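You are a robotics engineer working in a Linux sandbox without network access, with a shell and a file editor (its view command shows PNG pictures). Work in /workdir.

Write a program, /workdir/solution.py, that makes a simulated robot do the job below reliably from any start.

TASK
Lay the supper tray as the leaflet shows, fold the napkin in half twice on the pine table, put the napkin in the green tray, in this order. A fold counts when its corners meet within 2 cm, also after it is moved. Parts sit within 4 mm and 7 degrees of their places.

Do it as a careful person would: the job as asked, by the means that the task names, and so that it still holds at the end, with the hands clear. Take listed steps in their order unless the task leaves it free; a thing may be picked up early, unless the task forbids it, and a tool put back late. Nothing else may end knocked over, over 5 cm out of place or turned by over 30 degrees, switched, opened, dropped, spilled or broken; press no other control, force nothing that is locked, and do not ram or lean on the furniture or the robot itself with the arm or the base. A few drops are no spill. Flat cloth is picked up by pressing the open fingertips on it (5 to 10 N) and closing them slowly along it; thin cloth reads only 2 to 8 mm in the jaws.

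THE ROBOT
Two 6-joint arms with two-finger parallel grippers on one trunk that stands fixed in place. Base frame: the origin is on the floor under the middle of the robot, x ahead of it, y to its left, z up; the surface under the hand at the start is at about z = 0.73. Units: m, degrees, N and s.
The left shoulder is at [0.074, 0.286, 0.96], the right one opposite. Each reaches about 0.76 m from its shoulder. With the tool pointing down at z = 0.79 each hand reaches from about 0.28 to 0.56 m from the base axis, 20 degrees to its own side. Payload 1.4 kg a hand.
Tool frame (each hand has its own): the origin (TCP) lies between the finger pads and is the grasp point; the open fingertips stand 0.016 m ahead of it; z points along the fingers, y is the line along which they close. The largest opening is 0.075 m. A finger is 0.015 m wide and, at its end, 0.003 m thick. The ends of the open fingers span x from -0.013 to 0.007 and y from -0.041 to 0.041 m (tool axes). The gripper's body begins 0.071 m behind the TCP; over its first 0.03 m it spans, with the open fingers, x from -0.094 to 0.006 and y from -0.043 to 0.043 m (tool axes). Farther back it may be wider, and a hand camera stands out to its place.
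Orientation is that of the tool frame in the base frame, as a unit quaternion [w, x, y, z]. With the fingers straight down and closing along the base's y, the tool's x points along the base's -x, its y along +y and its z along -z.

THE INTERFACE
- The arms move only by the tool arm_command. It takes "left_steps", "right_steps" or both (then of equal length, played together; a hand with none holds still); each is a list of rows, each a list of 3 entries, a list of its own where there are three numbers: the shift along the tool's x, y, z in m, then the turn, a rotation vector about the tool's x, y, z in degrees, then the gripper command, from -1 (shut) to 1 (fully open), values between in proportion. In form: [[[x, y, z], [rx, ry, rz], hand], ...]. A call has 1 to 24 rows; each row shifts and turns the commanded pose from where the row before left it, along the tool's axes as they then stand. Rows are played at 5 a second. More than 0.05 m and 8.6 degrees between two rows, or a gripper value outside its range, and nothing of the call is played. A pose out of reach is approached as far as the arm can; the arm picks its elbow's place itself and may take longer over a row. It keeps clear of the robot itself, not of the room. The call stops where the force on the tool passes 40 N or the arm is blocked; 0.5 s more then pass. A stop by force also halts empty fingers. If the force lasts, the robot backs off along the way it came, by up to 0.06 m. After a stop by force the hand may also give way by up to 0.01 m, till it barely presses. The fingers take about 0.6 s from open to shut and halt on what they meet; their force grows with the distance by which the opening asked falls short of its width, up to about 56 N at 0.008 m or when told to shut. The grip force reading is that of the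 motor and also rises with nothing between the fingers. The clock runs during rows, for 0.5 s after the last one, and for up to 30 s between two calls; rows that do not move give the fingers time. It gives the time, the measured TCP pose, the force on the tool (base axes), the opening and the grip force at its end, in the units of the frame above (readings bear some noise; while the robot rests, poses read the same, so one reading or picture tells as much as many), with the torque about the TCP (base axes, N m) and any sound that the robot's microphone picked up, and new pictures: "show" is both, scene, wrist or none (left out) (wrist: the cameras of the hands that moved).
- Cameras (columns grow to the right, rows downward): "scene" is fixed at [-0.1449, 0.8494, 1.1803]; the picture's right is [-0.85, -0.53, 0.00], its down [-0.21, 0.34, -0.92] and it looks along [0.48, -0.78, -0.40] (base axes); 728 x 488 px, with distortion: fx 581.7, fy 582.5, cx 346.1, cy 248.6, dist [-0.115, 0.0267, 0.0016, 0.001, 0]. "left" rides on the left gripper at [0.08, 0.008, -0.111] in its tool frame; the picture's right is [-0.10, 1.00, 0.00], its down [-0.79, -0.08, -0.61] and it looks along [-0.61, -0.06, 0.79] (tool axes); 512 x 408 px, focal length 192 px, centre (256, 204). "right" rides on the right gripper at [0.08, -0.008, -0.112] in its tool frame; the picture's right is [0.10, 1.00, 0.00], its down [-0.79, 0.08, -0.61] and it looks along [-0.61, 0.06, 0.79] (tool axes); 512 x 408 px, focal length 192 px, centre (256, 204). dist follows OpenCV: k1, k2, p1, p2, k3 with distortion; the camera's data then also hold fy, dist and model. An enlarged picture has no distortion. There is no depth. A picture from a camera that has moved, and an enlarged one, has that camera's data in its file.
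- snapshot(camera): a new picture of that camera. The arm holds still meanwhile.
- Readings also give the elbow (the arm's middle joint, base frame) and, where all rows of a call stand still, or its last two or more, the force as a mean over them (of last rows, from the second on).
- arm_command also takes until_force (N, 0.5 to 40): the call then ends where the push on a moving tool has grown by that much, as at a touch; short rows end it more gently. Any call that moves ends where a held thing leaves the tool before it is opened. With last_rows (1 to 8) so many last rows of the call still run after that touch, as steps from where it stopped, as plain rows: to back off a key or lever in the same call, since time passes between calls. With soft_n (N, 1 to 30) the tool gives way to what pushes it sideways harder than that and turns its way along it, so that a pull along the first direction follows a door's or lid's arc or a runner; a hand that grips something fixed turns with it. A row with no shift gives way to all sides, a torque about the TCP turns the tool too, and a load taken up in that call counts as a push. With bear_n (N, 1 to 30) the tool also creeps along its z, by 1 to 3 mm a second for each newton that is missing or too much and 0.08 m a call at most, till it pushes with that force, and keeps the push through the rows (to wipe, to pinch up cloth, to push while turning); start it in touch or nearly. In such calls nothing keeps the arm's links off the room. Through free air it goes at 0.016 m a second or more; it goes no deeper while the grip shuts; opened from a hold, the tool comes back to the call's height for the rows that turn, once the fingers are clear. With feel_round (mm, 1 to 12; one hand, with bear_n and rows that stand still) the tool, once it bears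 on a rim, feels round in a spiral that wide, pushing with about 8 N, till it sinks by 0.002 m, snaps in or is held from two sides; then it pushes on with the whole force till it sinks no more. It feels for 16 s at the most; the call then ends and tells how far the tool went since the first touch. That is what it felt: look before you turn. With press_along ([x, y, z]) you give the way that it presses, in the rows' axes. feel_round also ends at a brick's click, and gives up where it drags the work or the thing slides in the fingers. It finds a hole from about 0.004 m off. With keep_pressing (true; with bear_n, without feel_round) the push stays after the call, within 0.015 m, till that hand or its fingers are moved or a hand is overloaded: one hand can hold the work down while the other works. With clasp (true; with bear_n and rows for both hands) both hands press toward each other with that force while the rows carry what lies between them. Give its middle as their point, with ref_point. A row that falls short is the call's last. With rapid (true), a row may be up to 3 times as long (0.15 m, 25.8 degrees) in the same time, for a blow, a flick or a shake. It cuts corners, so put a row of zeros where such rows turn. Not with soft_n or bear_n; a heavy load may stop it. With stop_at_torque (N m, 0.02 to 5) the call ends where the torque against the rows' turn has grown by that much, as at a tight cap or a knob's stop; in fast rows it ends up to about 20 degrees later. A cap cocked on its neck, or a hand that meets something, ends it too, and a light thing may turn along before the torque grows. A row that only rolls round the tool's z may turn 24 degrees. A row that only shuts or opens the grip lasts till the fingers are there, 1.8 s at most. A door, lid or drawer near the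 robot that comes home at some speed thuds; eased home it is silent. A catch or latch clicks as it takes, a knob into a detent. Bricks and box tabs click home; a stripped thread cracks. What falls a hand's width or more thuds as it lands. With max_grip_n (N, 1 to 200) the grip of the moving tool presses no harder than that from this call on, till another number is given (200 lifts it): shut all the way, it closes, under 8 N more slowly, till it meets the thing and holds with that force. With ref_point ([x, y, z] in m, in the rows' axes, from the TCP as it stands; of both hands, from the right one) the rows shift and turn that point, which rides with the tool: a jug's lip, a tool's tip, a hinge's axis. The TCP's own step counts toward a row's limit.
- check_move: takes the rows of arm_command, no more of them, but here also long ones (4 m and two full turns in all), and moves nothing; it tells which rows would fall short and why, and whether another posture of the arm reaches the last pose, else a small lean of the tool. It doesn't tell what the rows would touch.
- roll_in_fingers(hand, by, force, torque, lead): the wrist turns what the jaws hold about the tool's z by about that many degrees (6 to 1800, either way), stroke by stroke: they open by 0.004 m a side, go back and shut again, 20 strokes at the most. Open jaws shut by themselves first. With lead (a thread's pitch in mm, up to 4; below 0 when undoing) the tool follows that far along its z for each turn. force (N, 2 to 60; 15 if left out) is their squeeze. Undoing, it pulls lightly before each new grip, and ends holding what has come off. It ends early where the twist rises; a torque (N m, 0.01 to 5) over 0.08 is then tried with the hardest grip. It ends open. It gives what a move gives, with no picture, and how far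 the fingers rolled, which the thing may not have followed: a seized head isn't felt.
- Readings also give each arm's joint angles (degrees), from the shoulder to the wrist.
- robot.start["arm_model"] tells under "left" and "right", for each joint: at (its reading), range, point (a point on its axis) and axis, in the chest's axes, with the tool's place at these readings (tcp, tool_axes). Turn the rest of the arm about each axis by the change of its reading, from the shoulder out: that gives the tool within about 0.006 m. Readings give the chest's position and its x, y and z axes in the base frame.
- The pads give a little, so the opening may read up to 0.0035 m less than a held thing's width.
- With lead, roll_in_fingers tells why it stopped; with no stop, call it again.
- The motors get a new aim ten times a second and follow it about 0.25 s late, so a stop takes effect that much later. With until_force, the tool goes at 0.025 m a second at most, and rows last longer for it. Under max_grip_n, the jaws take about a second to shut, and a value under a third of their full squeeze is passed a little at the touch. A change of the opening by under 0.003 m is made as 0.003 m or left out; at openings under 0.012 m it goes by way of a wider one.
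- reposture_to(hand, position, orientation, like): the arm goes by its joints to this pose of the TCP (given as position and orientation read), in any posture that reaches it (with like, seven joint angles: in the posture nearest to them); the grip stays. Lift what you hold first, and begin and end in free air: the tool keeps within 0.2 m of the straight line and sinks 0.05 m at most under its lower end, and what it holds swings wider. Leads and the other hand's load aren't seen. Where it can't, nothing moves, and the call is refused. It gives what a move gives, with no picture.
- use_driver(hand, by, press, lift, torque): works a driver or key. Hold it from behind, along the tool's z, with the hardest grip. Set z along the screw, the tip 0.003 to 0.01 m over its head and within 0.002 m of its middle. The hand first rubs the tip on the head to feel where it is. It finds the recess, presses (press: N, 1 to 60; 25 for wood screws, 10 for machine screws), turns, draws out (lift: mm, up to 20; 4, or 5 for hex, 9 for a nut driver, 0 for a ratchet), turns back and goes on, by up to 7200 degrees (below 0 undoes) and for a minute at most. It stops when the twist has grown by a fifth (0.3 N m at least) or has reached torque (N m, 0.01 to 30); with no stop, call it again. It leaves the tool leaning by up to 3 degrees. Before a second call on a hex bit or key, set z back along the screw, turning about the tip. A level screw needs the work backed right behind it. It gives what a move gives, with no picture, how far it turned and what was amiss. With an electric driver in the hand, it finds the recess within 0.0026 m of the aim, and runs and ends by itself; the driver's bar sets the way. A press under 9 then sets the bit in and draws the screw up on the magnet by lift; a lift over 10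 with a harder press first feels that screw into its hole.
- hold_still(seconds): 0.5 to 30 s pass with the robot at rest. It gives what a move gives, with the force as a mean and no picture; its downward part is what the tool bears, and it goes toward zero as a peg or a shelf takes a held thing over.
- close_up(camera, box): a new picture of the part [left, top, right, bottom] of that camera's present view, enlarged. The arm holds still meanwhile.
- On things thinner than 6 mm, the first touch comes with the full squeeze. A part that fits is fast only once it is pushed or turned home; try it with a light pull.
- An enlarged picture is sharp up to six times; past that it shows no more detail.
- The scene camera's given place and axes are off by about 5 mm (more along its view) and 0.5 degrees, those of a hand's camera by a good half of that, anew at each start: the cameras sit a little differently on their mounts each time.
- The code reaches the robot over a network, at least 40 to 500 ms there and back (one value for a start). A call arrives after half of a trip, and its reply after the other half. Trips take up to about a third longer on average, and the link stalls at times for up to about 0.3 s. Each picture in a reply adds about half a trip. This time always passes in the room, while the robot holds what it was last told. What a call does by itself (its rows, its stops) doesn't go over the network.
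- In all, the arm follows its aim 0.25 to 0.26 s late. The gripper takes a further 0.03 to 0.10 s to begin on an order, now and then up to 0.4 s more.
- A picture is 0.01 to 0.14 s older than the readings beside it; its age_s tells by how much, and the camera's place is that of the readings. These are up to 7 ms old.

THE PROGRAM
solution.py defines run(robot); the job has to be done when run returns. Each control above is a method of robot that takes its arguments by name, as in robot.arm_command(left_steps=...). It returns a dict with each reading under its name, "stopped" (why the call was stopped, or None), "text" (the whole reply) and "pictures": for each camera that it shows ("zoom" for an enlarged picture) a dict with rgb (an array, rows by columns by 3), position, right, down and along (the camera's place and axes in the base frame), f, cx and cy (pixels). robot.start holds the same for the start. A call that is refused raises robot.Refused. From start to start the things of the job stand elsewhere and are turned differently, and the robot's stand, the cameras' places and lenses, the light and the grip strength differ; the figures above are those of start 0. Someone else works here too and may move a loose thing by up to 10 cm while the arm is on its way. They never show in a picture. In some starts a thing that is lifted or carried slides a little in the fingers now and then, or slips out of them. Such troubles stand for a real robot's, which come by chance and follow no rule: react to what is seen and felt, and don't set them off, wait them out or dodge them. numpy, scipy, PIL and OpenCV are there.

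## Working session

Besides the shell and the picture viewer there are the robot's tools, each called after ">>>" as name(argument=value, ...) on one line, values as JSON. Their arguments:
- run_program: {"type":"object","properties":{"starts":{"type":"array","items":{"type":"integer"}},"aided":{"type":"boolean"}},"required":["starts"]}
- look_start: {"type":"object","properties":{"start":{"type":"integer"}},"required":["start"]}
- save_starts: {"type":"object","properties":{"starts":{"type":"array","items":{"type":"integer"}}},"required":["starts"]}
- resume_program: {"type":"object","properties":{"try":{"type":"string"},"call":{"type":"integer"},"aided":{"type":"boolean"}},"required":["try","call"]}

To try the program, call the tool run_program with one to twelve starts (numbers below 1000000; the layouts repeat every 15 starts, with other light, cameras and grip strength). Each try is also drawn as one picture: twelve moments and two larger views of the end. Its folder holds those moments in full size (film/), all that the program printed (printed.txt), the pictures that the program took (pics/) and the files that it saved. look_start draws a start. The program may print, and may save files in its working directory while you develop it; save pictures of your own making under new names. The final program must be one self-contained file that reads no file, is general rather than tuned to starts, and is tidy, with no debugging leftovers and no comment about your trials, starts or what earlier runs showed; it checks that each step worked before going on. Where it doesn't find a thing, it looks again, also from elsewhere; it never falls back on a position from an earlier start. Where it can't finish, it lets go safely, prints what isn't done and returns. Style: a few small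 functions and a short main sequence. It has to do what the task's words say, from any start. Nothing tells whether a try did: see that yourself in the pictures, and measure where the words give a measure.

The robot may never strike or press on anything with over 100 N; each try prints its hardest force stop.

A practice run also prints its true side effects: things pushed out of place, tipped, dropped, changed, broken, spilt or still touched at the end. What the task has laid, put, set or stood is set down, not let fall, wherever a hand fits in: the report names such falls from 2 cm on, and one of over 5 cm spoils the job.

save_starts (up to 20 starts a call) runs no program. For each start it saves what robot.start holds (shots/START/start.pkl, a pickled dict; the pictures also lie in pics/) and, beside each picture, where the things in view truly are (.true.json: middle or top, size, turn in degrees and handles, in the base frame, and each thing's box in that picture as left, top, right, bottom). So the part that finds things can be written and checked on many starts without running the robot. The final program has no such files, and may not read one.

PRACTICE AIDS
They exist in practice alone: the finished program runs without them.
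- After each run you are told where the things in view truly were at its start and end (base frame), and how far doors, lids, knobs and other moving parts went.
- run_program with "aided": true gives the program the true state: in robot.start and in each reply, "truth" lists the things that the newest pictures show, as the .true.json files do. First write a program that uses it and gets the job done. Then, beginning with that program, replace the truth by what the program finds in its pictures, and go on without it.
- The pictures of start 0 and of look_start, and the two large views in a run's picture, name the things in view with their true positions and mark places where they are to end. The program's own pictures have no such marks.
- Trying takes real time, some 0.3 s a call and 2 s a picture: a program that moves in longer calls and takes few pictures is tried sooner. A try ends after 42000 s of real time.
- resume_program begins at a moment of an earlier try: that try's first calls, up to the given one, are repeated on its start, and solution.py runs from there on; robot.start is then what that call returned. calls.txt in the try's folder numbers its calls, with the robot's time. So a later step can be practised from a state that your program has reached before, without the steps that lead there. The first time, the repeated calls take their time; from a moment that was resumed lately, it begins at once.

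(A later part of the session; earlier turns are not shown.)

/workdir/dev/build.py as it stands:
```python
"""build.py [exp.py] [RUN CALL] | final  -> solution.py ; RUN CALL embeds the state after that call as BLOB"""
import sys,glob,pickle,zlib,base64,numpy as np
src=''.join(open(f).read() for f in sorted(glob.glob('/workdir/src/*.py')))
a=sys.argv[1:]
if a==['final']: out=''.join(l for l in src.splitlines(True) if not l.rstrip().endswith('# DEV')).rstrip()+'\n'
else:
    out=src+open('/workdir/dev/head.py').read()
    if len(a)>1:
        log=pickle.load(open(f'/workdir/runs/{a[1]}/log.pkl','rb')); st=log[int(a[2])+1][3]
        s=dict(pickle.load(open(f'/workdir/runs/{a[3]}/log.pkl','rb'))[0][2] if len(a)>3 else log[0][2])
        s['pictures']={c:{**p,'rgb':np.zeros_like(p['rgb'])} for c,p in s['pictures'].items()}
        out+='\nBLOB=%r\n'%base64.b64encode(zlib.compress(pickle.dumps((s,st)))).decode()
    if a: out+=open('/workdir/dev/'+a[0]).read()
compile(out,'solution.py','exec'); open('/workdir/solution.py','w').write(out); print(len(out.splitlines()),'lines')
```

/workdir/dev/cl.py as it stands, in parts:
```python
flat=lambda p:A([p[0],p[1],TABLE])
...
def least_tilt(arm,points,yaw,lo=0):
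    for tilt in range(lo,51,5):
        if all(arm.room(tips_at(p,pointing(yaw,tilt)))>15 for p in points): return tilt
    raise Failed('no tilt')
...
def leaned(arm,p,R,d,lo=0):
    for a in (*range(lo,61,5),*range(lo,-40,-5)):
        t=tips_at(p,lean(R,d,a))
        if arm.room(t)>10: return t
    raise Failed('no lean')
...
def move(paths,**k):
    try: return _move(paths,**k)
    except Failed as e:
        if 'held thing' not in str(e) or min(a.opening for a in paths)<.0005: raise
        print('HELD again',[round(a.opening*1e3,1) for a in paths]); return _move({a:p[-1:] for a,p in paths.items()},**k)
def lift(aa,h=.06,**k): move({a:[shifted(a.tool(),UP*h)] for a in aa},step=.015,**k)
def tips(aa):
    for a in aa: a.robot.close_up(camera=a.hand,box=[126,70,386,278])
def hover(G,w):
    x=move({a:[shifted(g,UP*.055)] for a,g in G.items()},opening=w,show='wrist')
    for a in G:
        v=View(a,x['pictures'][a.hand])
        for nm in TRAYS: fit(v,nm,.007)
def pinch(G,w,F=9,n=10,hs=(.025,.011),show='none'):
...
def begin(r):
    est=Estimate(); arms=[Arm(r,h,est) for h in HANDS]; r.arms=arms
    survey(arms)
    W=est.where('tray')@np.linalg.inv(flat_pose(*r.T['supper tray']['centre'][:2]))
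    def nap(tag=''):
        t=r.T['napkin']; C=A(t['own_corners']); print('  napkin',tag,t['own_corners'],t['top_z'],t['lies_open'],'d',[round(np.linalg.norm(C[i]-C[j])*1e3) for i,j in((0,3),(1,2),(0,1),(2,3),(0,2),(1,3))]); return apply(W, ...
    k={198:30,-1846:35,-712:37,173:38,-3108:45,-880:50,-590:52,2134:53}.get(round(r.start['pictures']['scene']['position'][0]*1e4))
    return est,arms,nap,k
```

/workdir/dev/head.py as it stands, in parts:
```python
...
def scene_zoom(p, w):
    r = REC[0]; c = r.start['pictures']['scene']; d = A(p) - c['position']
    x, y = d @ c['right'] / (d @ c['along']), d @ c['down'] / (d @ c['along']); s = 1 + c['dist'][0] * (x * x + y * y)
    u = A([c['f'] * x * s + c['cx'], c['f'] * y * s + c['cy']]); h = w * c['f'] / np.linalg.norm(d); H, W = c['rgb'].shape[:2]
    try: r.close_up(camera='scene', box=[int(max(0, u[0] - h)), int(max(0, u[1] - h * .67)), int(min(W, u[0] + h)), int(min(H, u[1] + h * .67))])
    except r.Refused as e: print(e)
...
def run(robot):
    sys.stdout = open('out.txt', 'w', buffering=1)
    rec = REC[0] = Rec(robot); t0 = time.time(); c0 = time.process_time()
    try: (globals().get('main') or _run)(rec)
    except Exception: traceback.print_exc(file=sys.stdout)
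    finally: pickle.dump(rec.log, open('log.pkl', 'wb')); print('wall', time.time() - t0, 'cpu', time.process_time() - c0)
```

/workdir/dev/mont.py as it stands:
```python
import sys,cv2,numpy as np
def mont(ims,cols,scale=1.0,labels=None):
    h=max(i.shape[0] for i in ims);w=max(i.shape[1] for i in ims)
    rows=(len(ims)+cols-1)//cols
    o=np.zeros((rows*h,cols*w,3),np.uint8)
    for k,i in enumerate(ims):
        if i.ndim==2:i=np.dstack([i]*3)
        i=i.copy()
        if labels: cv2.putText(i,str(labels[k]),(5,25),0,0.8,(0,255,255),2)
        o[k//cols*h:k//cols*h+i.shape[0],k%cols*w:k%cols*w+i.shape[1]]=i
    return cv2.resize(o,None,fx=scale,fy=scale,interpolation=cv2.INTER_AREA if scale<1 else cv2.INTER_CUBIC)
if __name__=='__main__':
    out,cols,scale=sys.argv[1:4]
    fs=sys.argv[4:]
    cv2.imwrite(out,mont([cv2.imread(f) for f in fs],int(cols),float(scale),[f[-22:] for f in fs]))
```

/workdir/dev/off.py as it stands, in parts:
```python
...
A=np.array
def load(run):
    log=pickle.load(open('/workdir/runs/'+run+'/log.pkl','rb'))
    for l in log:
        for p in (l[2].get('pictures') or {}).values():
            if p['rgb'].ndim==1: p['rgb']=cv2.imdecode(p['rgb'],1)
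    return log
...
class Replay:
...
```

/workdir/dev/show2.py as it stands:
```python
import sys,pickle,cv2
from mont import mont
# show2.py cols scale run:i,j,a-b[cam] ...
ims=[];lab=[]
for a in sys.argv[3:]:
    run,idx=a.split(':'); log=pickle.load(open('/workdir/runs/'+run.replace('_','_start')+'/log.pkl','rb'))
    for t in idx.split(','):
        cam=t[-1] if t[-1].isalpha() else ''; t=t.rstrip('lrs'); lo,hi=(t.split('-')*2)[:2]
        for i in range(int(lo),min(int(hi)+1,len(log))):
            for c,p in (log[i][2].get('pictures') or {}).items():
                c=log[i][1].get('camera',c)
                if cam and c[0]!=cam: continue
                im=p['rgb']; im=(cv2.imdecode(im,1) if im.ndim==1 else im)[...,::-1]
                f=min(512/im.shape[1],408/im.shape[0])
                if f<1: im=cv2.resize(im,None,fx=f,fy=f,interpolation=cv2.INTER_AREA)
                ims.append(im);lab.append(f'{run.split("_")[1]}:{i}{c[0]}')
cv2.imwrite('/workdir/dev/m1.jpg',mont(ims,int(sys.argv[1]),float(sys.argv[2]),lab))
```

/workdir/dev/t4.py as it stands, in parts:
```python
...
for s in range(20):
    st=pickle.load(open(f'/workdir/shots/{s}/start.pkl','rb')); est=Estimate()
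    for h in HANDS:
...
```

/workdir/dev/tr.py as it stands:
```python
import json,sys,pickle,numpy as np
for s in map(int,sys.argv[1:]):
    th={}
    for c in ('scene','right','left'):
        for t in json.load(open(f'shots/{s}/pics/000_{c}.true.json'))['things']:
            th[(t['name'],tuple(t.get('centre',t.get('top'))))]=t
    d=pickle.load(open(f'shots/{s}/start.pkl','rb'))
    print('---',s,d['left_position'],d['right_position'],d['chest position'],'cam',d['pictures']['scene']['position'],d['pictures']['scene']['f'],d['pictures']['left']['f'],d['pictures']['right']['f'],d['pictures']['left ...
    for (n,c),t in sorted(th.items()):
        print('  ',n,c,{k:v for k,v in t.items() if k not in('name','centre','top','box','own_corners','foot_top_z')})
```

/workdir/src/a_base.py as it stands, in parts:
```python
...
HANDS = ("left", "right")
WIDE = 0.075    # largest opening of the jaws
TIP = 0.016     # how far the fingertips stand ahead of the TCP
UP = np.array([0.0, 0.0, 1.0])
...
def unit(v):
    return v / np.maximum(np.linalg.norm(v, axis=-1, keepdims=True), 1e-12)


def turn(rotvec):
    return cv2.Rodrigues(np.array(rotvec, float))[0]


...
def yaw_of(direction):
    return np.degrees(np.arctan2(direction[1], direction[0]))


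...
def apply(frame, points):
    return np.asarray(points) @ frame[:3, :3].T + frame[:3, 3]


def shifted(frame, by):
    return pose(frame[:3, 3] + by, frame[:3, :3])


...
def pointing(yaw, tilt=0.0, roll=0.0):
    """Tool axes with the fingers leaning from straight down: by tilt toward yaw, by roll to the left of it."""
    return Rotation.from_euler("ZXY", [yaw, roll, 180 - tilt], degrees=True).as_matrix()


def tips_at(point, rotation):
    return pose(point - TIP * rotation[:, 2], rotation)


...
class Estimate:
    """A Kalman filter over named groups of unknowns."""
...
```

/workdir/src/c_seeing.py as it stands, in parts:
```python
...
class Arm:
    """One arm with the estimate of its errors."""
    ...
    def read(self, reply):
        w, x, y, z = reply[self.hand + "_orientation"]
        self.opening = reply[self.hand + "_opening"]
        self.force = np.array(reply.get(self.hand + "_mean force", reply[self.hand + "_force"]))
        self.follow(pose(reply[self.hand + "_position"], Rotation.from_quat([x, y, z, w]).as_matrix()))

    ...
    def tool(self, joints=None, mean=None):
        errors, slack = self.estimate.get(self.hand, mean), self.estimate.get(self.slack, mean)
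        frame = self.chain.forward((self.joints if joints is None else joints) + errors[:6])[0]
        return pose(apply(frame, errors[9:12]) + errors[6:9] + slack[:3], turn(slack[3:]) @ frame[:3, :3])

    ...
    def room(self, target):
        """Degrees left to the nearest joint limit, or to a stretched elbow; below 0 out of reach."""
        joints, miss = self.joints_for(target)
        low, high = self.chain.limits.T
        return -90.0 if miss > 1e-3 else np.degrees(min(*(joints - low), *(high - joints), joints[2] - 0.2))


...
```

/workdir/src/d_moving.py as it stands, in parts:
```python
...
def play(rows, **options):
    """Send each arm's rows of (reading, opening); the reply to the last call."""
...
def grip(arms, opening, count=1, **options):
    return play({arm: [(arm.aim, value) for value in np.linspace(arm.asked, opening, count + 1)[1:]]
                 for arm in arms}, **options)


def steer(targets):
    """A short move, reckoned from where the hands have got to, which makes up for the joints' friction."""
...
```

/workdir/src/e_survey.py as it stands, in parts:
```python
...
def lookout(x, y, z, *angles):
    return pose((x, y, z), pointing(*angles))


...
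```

```bash
cd /workdir/dev && cat > t21.py <<'E'
from off import *
log=load('016_start38'); r=Replay(log); est=Estimate(); L,R=[Arm(r,h,est) for h in HANDS]
X,Y=np.eye(3)[:2]
def mt(a,p,yaw): return next((t for t in range(0,65,5) if all(a.room(tips_at(p+UP*h,pointing(yaw,t)))>6 for h in(0,.04))),99)
for half in(.146,.066):
 for x,y in((.42,.03),(.46,0),(.5,0),(.5,-.06),(.54,0),(.54,-.06),(.57,0)):
  o=[]
  for al in(-60,-45,-30,-15,0,15,30,45,60):
    u=turn(UP*np.radians(al))@Y; c=A([x,y,.73]); o.append('%d:%d/%d'%(al,mt(L,c+u*half,al-90),mt(R,c-u*half,al+90)))
  print(half,x,y,*o)
E
python3 t21.py; for i in 0 2 4 10 11; do python3 tr.py $i | cut -c1-170; done
```

```text
0.146 0.42 0.03 -60:99/0 -45:0/0 -30:0/0 -15:0/0 0:0/0 15:0/0 30:0/0 45:0/0 60:0/99
0.146 0.46 0 -60:99/0 -45:0/0 -30:0/0 -15:0/0 0:0/0 15:0/0 30:0/0 45:0/0 60:0/99
0.146 0.5 0 -60:99/0 -45:99/0 -30:99/0 -15:0/0 0:0/0 15:0/0 30:0/99 45:0/99 60:0/99
0.146 0.5 -0.06 -60:99/0 -45:99/0 -30:99/0 -15:5/0 0:0/0 15:0/0 30:0/0 45:0/99 60:0/99
0.146 0.54 0 -60:99/0 -45:99/0 -30:99/0 -15:99/0 0:0/0 15:0/99 30:0/99 45:0/99 60:0/99
0.146 0.54 -0.06 -60:99/0 -45:99/0 -30:99/0 -15:99/0 0:10/0 15:0/0 30:0/99 45:0/99 60:0/99
0.146 0.57 0 -60:99/0 -45:99/0 -30:99/0 -15:99/0 0:15/15 15:0/99 30:0/99 45:0/99 60:0/99
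0.066 0.42 0.03 -60:99/0 -45:0/0 -30:0/0 -15:0/0 0:0/0 15:0/0 30:0/0 45:0/0 60:0/0
0.066 0.46 0 -60:99/0 -45:0/0 -30:0/0 -15:0/0 0:0/0 15:0/0 30:0/0 45:0/0 60:0/99
0.066 0.5 0 -60:99/0 -45:99/0 -30:0/0 -15:0/0 0:0/0 15:0/0 30:0/0 45:0/99 60:0/99
0.066 0.5 -0.06 -60:99/0 -45:99/0 -30:99/0 -15:25/0 0:10/0 15:10/0 30:5/0 45:5/0 60:5/99
0.066 0.54 0 -60:99/5 -45:99/5 -30:99/5 -15:99/10 0:15/15 15:10/99 30:5/99 45:5/99 60:5/99
0.066 0.54 -0.06 -60:99/0 -45:99/0 -30:99/0 -15:99/0 0:25/0 15:20/5 30:15/99 45:15/99 60:15/99
0.066 0.57 0 -60:99/10 -45:99/10 -30:99/15 -15:99/20 0:30/30 15:15/99 30:15/99 45:10/99 60:10/99Traceback (most recent call last):
  File "/workdir/dev/tr.py", line 5, in <module>
    for t in json.load(open(f'shots/{s}/pics/000_{c}.true.json'))['things']:
                       ~~~~^^^^^^^^^^^^^^^^^^^^^^^^^^^^^^^^^^^^^
FileNotFoundError: [Errno 2] No such file or directory: 'shots/0/pics/000_scene.true.json'
Traceback (most recent call last):
  File "/workdir/dev/tr.py", line 5, in <module>
    for t in json.load(open(f'shots/{s}/pics/000_{c}.true.json'))['things']:
                       ~~~~^^^^^^^^^^^^^^^^^^^^^^^^^^^^^^^^^^^^^
FileNotFoundError: [Errno 2] No such file or directory: 'shots/2/pics/000_scene.true.json'
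Traceback (most recent call last):
  File "/workdir/dev/tr.py", line 5, in <module>
    for t in json.load(open(f'shots/{s}/pics/000_{c}.true.json'))['things']:
                       ~~~~^^^^^^^^^^^^^^^^^^^^^^^^^^^^^^^^^^^^^
FileNotFoundError: [Errno 2] No such file or directory: 'shots/4/pics/000_scene.true.json'
Traceback (most recent call last):
  File "/workdir/dev/tr.py", line 5, in <module>
    for t in json.load(open(f'shots/{s}/pics/000_{c}.true.json'))['things']:
                       ~~~~^^^^^^^^^^^^^^^^^^^^^^^^^^^^^^^^^^^^^
FileNotFoundError: [Errno 2] No such file or directory: 'shots/10/pics/000_scene.true.json'
Traceback (most recent call last):
  File "/workdir/dev/tr.py", line 5, in <module>
    for t in json.load(open(f'shots/{s}/pics/000_{c}.true.json'))['things']:
                       ~~~~^^^^^^^^^^^^^^^^^^^^^^^^^^^^^^^^^^^^^
FileNotFoundError: [Errno 2] No such file or directory: 'shots/11/pics/000_scene.true.json'
```

```bash
cd /workdir/dev && sed -n '/^def main/,$p' e9.py; grep -E "^#|napkin" ../runs/014_start38/out.txt | cut -c1-150 | sed -n 8,30p; grep -h "FOLD1" ../runs/014_*/out.txt
```

```text
def main(r):
    est=Estimate(); arms=[Arm(r,h,est) for h in HANDS]; r.arms=arms; left,right=arms
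    survey(arms)
    V={198:(.036,.04,25,0,.035),-1846:(.036,.036,25,1,.03),-712:(.04,.045,15,0,.045),173:(.04,.04,25,0,.03),-3108:(.044,.045,25,1,.04),-880:(.04,.04,15,0,.025),-590:(.036,.04,25,1,.025),2134:(.036,.036,15,1,.035)}
    s1,s2,TH,side,s3=V[round(r.start['pictures']['scene']['position'][0]*1e4)]; print('LAY',s1,s2,TH,side,s3)
    move({left:[lookout(.33,.4,.93,0,0)]}); search(right,list(VESSELS)); lay(right,'rice bowl')
    travel(right,lookout(.36,-.2,.88,80,10),WIDE); move({left:[lookout(.36,.22,.88,-80,10)]})
    W=est.where('tray')@np.linalg.inv(flat_pose(*r.T['supper tray']['centre'][:2]))
    def nap(tag=''):
        t=r.T['napkin']; C=A(t['own_corners']); print('  napkin',tag,t['own_corners'],t['top_z'],t['lies_open'],'d',[round(np.linalg.norm(C[i]-C[j])*1e3) for i,j in((0,3),(1,2),(0,1),(2,3),(0,2),(1,3))]); return apply(W,C)
    C=nap()
    sg={left:1,right:-1}; IN=.025
    near={left:flat(C[2]),right:flat(C[3])}; u=unit(near[left]-near[right]); nn=np.cross(UP,u)
    scoop({a:(near[a]-sg[a]*u*IN,nn,pointing(yaw_of(-sg[a]*u),10)) for a in arms},s1)
    tray=est.where('tray'); green=est.where('green tray')
    x1=max(tray[0,3]+.085+.01,.40)+.161; yc=apply(green,np.c_[rectangle(.1,.1),np.zeros(4)])[:,1].min()-.06-.161
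    R={a:pointing(-sg[a]*90,10) for a in arms}; half=.161-IN-.001
    at=lambda a,s,h:leaned(a,A([x1-s,yc+sg[a]*half,TABLE+h]),R[a],X)
    L=NAPKIN-s1
    move({a:[leaned(a,apply(a.tool(),[0,0,TIP])+[.03,0,.09],R[a],X),at(a,.08,L-.02),at(a,.02,L+.005)] for a in arms},step=.02); nap('hang')
    move({a:[at(a,.06,L-.02),at(a,.17,L-.15)] for a in arms},step=.015,show='wrist')
    C=nap('turn'); far={left:flat(C[1]),right:flat(C[0])}; u=unit(far[left]-far[right]); d=np.cross(u,UP); mid=(far[left]+far[right])/2; print('x1',x1,yc,mid,d)
    flip({a:(mid+sg[a]*u*half,d,pointing(yaw_of(-sg[a]*u),10)) for a in arms},s1,.0026,0,nap)
    move({a:[lookout(x1-.2,yc+sg[a]*.14,.90,0,10)] for a in arms},opening=WIDE,show='wrist'); scene_zoom(mid-d*.08,.2)
    C=nap('FOLD1')
    move({left:[lookout(.30,.40,.95,0,5)]})
    el,er=flat((C[1]+C[2])/2),flat((C[0]+C[3])/2); u=unit(el-er); d=np.cross(u,UP); el,er=el-d*.075,er-d*.075
    tilt=least_tilt(right,[er+UP*.06+u*.05],yaw_of(d)); R=pointing(yaw_of(d),tilt); print('tilt',tilt)
    scoop({right:(er,-u,R)},s2,m=.015,thick=.0026,TH=TH)
    move({right:[leaned(right,er+u*.09+UP*.085,R,u),leaned(right,er+u*.16+UP*(.165-s2),R,u)]},step=.015,show='wrist'); scene_zoom((el+er)/2+UP*.05,.2); C=nap('half')
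    el=flat((C[1]+C[2])/2)-d*.075
    flip({right:(el,u,R)},s2,.0052,0,nap)
    move({right:[lookout(.42,-.1,.90,0,10)]},opening=WIDE,show='wrist'); scene_zoom(el-u*.08,.14)
    C=nap('FOLD2'); c=flat(C.mean(0))
    move({right:[lookout(.33,-.3,.93,0,0)]})
    e,nn,face=(c-u*.156-d*.078,-u,d) if side else (c-d*.158-u*.078,-d,-u)
    tilt=least_tilt(left,[e-nn*.03+UP*.06,e+nn*.03],yaw_of(face)); R=pointing(yaw_of(face),tilt); print('tilt',tilt)
    scoop({left:(e,nn,R)},s3,m=.018,thick=.005,TH=10 if side else 25)
    L=.16-s3; lo=0 if side else 30
    move({left:[leaned(left,e-nn*.08+UP*(L+.05),R,-nn,lo)]},step=.015); scene_zoom(e+UP*.1,.16); nap('carry')
    g=-green[:3,0]; R=pointing(yaw_of(g)+90,tilt)
    at=lambda s,h:leaned(left,green[:3,3]+g*s+UP*(h+.005),R,-g,25)
    move({left:[at(-.13,L+.05)]},step=.02)
    move({left:[at(-.11,L+.005),at(-.05,L-.015),at(0,.06)]},step=.012); scene_zoom(green[:3,3]+UP*.04,.16); nap('mid')
    move({left:[at(.08-s3,.018)]},step=.012); nap('down')
    grip([left],.02,2); move({left:[at(.10-s3,.06)]},step=.015)
    move({left:[leaned(left,green[:3,3]+[-.03,0,.17],pointing(0),X)]},opening=WIDE,show='wrist'); scene_zoom(green[:3,3],.14); nap('TRAY')
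#9 close_up {'camera': 'right', 'box': [260, 132, 340, 200]}
#10 close_up {'camera': 'right', 'box': [189, 61, 256, 133]}
#11 close_up {'camera': 'right', 'box': [183, 137, 247, 201]}
#15 t=30.8   r12 [ 0.486 -0.194  0.835] F[3.0, 1.8, 0.1] o=30.2 g=0
#16 snapshot {'camera': 'right'}
#17 close_up {'camera': 'right', 'box': [155, 76, 288, 212]}
#18 t=32.5   r4 [ 0.487 -0.192  0.812] F[-2.5, 0.3, -0.1] o=30.2 g=0
#19 close_up {'camera': 'right', 'box': [138, 78, 287, 226]}
#20 t=33.9   r3 [ 0.489 -0.191  0.795] F[-0.1, -0.3, 0.7] o=30.2 g=0
#21 t=34.9   r2 [ 0.488 -0.191  0.783] F[0.0, 0.5, 0.6] o=30.2 g=0
#22 snapshot {'camera': 'right'}
#23 t=37.5 {'max_grip_n': 30}  r4 [ 0.488 -0.191  0.783] F[0.6, 0.8, 1.4] o=4.7 g=32
#25 t=39.0   r4 [ 0.485 -0.194  0.8  ] F[3.4, 0.5, -2.2] o=4.7 g=31
#26 t=42.0   r12 [ 0.261 -0.208  0.816] F[2.9, 0.5, -2.3] o=4.0 g=27
#27 snapshot {'camera': 'right'}
#28 close_up {'camera': 'right', 'box': [108, 77, 283, 247]}
#29 t=43.5   r2 [ 0.26  -0.204  0.81 ] F[0.2, -0.2, -0.7] o=4.0 g=28
#30 t=44.3   r1 [ 0.26  -0.205  0.805] F[-1.4, -0.4, -0.4] o=4.0 g=28
#31 snapshot {'camera': 'right'}
#32 close_up {'camera': 'right', 'box': [113, 76, 284, 245]}
#33 t=45.5   r1 [ 0.262 -0.207  0.802] F[-0.6, 0.4, 0.3] o=4.0 g=28
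#34 t=46.2   r1 [ 0.261 -0.206  0.795] F[0.9, -0.6, 0.2] o=4.0 g=28
#35 t=47.0   r1 [ 0.26  -0.206  0.792] F[-0.5, -0.3, -0.8] o=4.0 g=28
  napkin FOLD1 [[0.579, -0.194, 0.731], [0.578, 0.128, 0.731], [0.59, 0.125, 0.738], [0.577, -0.189, 0.746]] 0.746 0.55 d [16, 14, 322, 314, 319, 317]
  napkin FOLD1 [[0.649, -0.212, 0.731], [0.645, 0.108, 0.731], [0.62, 0.104, 0.737], [0.609, -0.206, 0.737]] 0.747 0.48 d [41, 26, 320, 310, 317, 316]
  napkin FOLD1 [[0.713, -0.133, 0.731], [0.603, 0.143, 0.731], [0.586, 0.142, 0.737], [0.633, -0.169, 0.735]] 0.756 0.45 d [88, 18, 297, 315, 303, 313]
  napkin FOLD1 [[0.581, -0.178, 0.731], [0.54, 0.142, 0.731], [0.544, 0.14, 0.741], [0.571, -0.175, 0.747]] 0.749 0.52 d [19, 11, 323, 316, 320, 319]
  napkin FOLD1 [[0.591, -0.19, 0.731], [0.577, 0.131, 0.731], [0.568, 0.121, 0.75], [0.573, -0.188, 0.74]] 0.75 0.52 d [20, 23, 321, 309, 312, 319]
  napkin FOLD1 [[0.632, -0.207, 0.731], [0.632, 0.116, 0.731], [0.65, 0.109, 0.742], [0.633, -0.203, 0.744]] 0.746 0.54 d [14, 22, 323, 312, 317, 319]
  napkin FOLD1 [[0.629, -0.185, 0.731], [0.599, 0.132, 0.731], [0.615, 0.129, 0.751], [0.564, -0.18, 0.734]] 0.753 0.45 d [65, 26, 318, 314, 315, 314]
  napkin FOLD1 [[0.528, -0.189, 0.731], [0.536, 0.133, 0.731], [0.544, 0.13, 0.747], [0.528, -0.182, 0.745]] 0.749 0.54 d [16, 18, 322, 312, 320, 315]
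```

```bash
cd /workdir/dev; for s in 30 38 45 50 53; do grep -B1 "FOLD1" ../runs/014_start$s/out.txt | head -1 | cut -c1-40; done; python3 - <<'E'
import re,subprocess
a=[]
for s in (30,38,45,50,53):
    L=open(f'/workdir/runs/014_start{s}/out.txt').read().split('\n'); i=[k for k,l in enumerate(L) if 'FOLD1' in l][0]; n=int(re.match(r'#(\d+)',L[i-1]).group(1)); a.append(f'014_{s}:{n-1}r,{n}')
subprocess.run(['python3','show2.py','4','0.9']+a)
E
```

```text
#75 close_up {'camera': 'scene', 'box': 
#64 close_up {'camera': 'scene', 'box': 
#124 close_up {'camera': 'scene', 'box':
#67 close_up {'camera': 'scene', 'box': 
#64 close_up {'camera': 'scene', 'box': 
```

View /workdir/dev/m1.jpg

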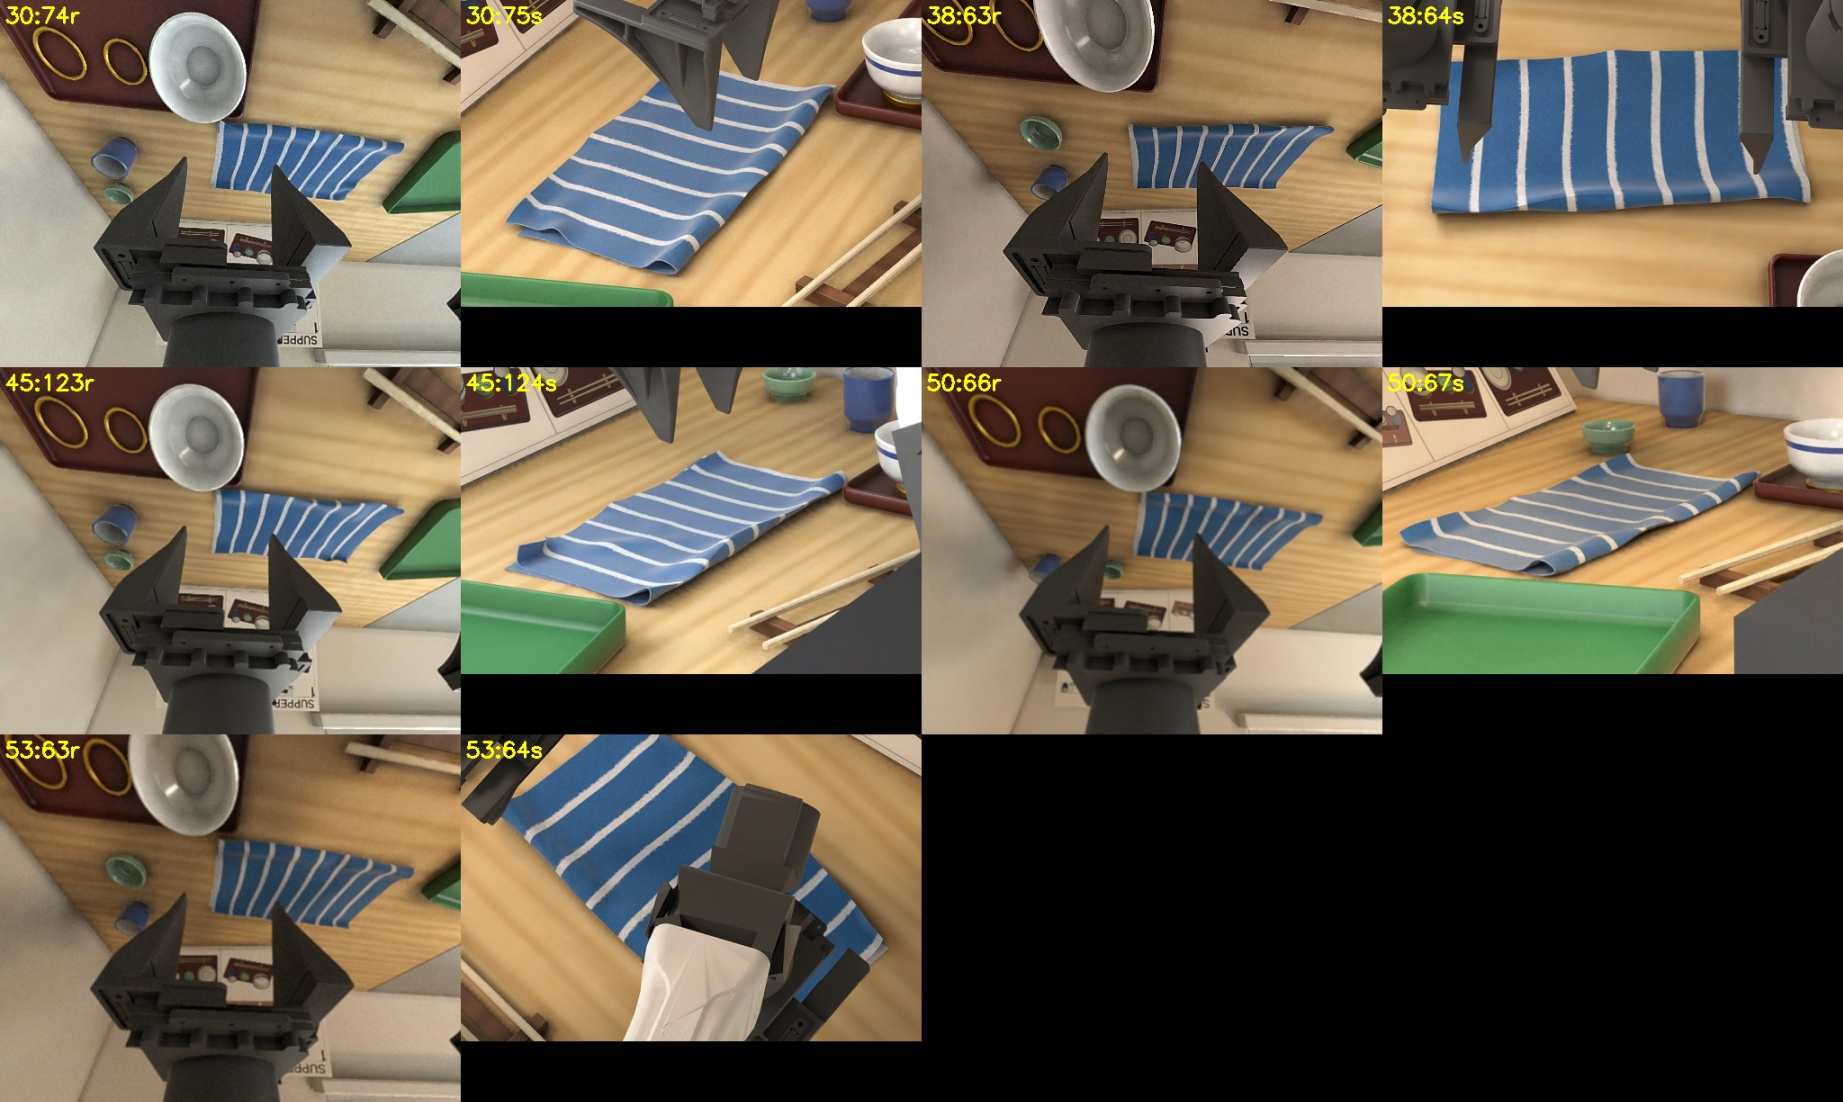

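>>> save_starts(starts=[60,67,68,75,82,83])

```text
shots/60: start.pkl, pics/000_scene.true.json, pics/000_right.true.json, pics/000_left.true.json
shots/67: start.pkl, pics/000_scene.true.json, pics/000_right.true.json, pics/000_left.true.json
shots/68: start.pkl, pics/000_scene.true.json, pics/000_right.true.json, pics/000_left.true.json
shots/75: start.pkl, pics/000_scene.true.json, pics/000_right.true.json, pics/000_left.true.json
shots/82: start.pkl, pics/000_scene.true.json, pics/000_right.true.json, pics/000_left.true.json
shots/83: start.pkl, pics/000_scene.true.json, pics/000_right.true.json, pics/000_left.true.json
```

```bash
cd /workdir && python3 - <<'E'
import pickle,re
d={round(pickle.load(open(f'shots/{s}/start.pkl','rb'))['pictures']['scene']['position'][0]*1e4):s for s in(60,67,68,75,82,83)}
print(d); t=open('dev/cl.py').read(); t=t.replace('2134:53}','2134:53,'+repr(d)[1:]); open('dev/cl.py','w').write(t)
E
cat >> dev/cl.py <<'E'
def fold1(arms,nap,w1=.056,F1=8,IN=.015,back=0.03):
    left,right=arms; sg={left:1,right:-1}
    C=nap(); ml,mr=flat((C[1]+C[2])/2),flat((C[0]+C[3])/2); u=unit(ml-mr); d=np.cross(u,UP); c=(ml+mr)/2
    p={a:c+sg[a]*u*(.161-IN) for a in arms}
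    tilt=max(least_tilt(a,[p[a]+UP*.06],yaw_of(-sg[a]*u),5) for a in arms)
    R={a:pointing(yaw_of(-sg[a]*u),tilt) for a in arms}; G={a:tips_at(p[a],R[a]) for a in arms}
    hover(G,w1); pinch(G,w1,F1); C=nap('pinched')
    print('asym',[round(((C[i]+C[j])/2-apply(a.tool(),[0,0,TIP]))@d*2e3) for a,i,j in((left,1,2),(right,0,3))])
    at=lambda a,s,h,lo=0:leaned(a,p[a]+d*s+UP*h,R[a],d,lo)
    lift(arms); move({a:[at(a,0,.16),at(a,.12-back,.165,30)] for a in arms},step=.02); nap('hang1')
    move({a:[at(a,.105-back,.14,30),at(a,.06-back,.115,30),at(a,-.03-back,.03,40),at(a,-.06-back,.012,40)] for a in arms},step=.015)
    move({a:[at(a,-.063-back,.016,40)] for a in arms},opening=.02); move({a:[at(a,-.10-back,.06,40)] for a in arms},step=.015)
    return nap('FOLD1')
def tip(a): return apply(a.tool(),[0,0,TIP])
def nudge(arms,nap,F,inx=.05,iny=.035):
    left,right=arms; sg={left:1,right:-1}; idx={left:(1,2),right:(0,3)}
    C=nap(); u=unit(flat(C[1])-flat(C[0])); d=np.cross(u,UP)
    p={a:flat(C[idx[a][0]])-d*inx-sg[a]*u*iny for a in arms}
    G={a:tips_at(p[a],pointing(-sg[a]*50,least_tilt(a,[p[a]+UP*.05+d*.02],-sg[a]*50,10))) for a in arms}
    move({a:[shifted(G[a],UP*.05)] for a in arms},opening=0.)
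    for h in(.02,.008): steer({a:shifted(G[a],UP*h) for a in arms})
    o=dict(bear_n=F,press_along=(-left.tool()[2,:3]).tolist()); grip(arms,0,6,**o)
    for it in range(4):
        C=nap('nudge'); e={a:flat(C[idx[a][1]])-flat(C[idx[a][0]]) for a in arms}
        print('NUDGE',*[(e[a][:2]*1e3).round() for a in arms],'tips',*[((tip(a)-p[a])*1e3).round() for a in arms])
        if max(np.linalg.norm(v) for v in e.values())<.004 or it==3: break
        play({a:[(shifted(a.aim,e[a]*k/5),0) for k in range(1,6)] for a in arms},**o,show='wrist' if it==0 else 'none')
    lift(arms); return nap('FOLD1n')
E
cat > dev/e11b.py <<'E'
def main(r):
    est,arms,nap,k=begin(r); left,right=arms
    FN,mode,w2,F2={30:(2,'A',.056,20),37:(3,'A',.056,28),38:(5,'A',.075,20),45:(2,'D',.075,6),52:(3,'D',.06,6),53:(5,'A',.066,3),60:(1,'C',.075,9),67:(3,'C',.066,9),68:(2,'N',.066,9)}[k]
    print('LAY',FN,mode,w2,F2)
    fold1(arms,nap); C=nudge(arms,nap,FN)
    el,er=flat((C[1]+C[2])/2),flat((C[0]+C[3])/2); u=unit(el-er); d=np.cross(u,UP); e=(el+er)/2-d*.158
    move({left:[lookout(e[0],e[1]+.1,.88,0,10)],right:[lookout(.33,-.3,.93,0,0)]},opening=WIDE); scene_zoom(e+d*.08,.19)
    p=e+d*(.05 if mode=='N' else .08)
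    tilt=least_tilt(left,[p+UP*.05],yaw_of(d)); R=pointing(yaw_of(d),tilt); print('tilt',tilt)
    at=lambda s,h,lo=0:leaned(left,p+u*s+UP*h,R,-u,lo)
    G={left:tips_at(p,R)}
    if mode in 'AN': hover(G,w2); pinch(G,w2,F2)
    elif mode=='D':
        hover(G,w2); ws=np.linspace(w2,0,5)
        for w,v in zip(ws[:3],ws[1:]):
            for h in(.025,.012): steer({left:shifted(G[left],UP*h)})
            o=dict(bear_n=F2,press_along=(-left.tool()[2,:3]).tolist()); grip([left],w,6,**o); grip([left],v,4,**o); nap('stroke'); lift([left],.04)
        pinch(G,ws[3],F2,n=4)
    else:
        E={left:tips_at(e+d*.014,R)}; hover(E,w2); pinch(E,w2,F2); nap('edge'); lift([left],.05); move({left:[tips_at(e+d*.02+UP*.07,pointing(yaw_of(d),tilt+15))]},step=.015); scene_zoom(e+d*.08,.17); nap('raised')
        move({left:[tips_at(e+d*.014+UP*.025,R)]},step=.015); grip([left],.04,2); lift([left],.05); scene_zoom(e+d*.08,.17); nap('tent')
        move({left:[shifted(G[left],UP*.07)]},opening=.06); pinch(G,.06,2,n=8,hs=(.04,.012))
    tips([left]); scene_zoom(e+d*.08,.17); nap('pinched')
    lift([left],.06); move({left:[at(0,.11)]},step=.015); scene_zoom(p+UP*.06,.17); nap('mid')
    at=lambda s,h,lo=0:leaned(left,p+u*s+UP*h-d*.04,R,-u,lo)
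    move({left:[at(-.02,.165),at(-.07,.165,20)]},step=.015,show='wrist'); nap('hang2')
    at=lambda s,h,lo=0:leaned(left,p+u*s+UP*h-d*.03,R,-u,lo)
    move({left:[at(-.06,.14,20),at(-.03,.115,20),at(.05,.04,25),at(.09,.014,25)]},step=.015)
    move({left:[at(.09,.018,25)]},opening=.03); move({left:[at(.11,.07,25)]},step=.015); scene_zoom(p+u*.03,.14)
    C=nap('FOLD2')
E
cat dev/cl.py dev/e11b.py > dev/e11.py; python3 dev/build.py e11.py
```

```text
{-113: 60, 111: 67, 174: 68, 30: 75, 434: 82, 185: 83}
1145 lines
```

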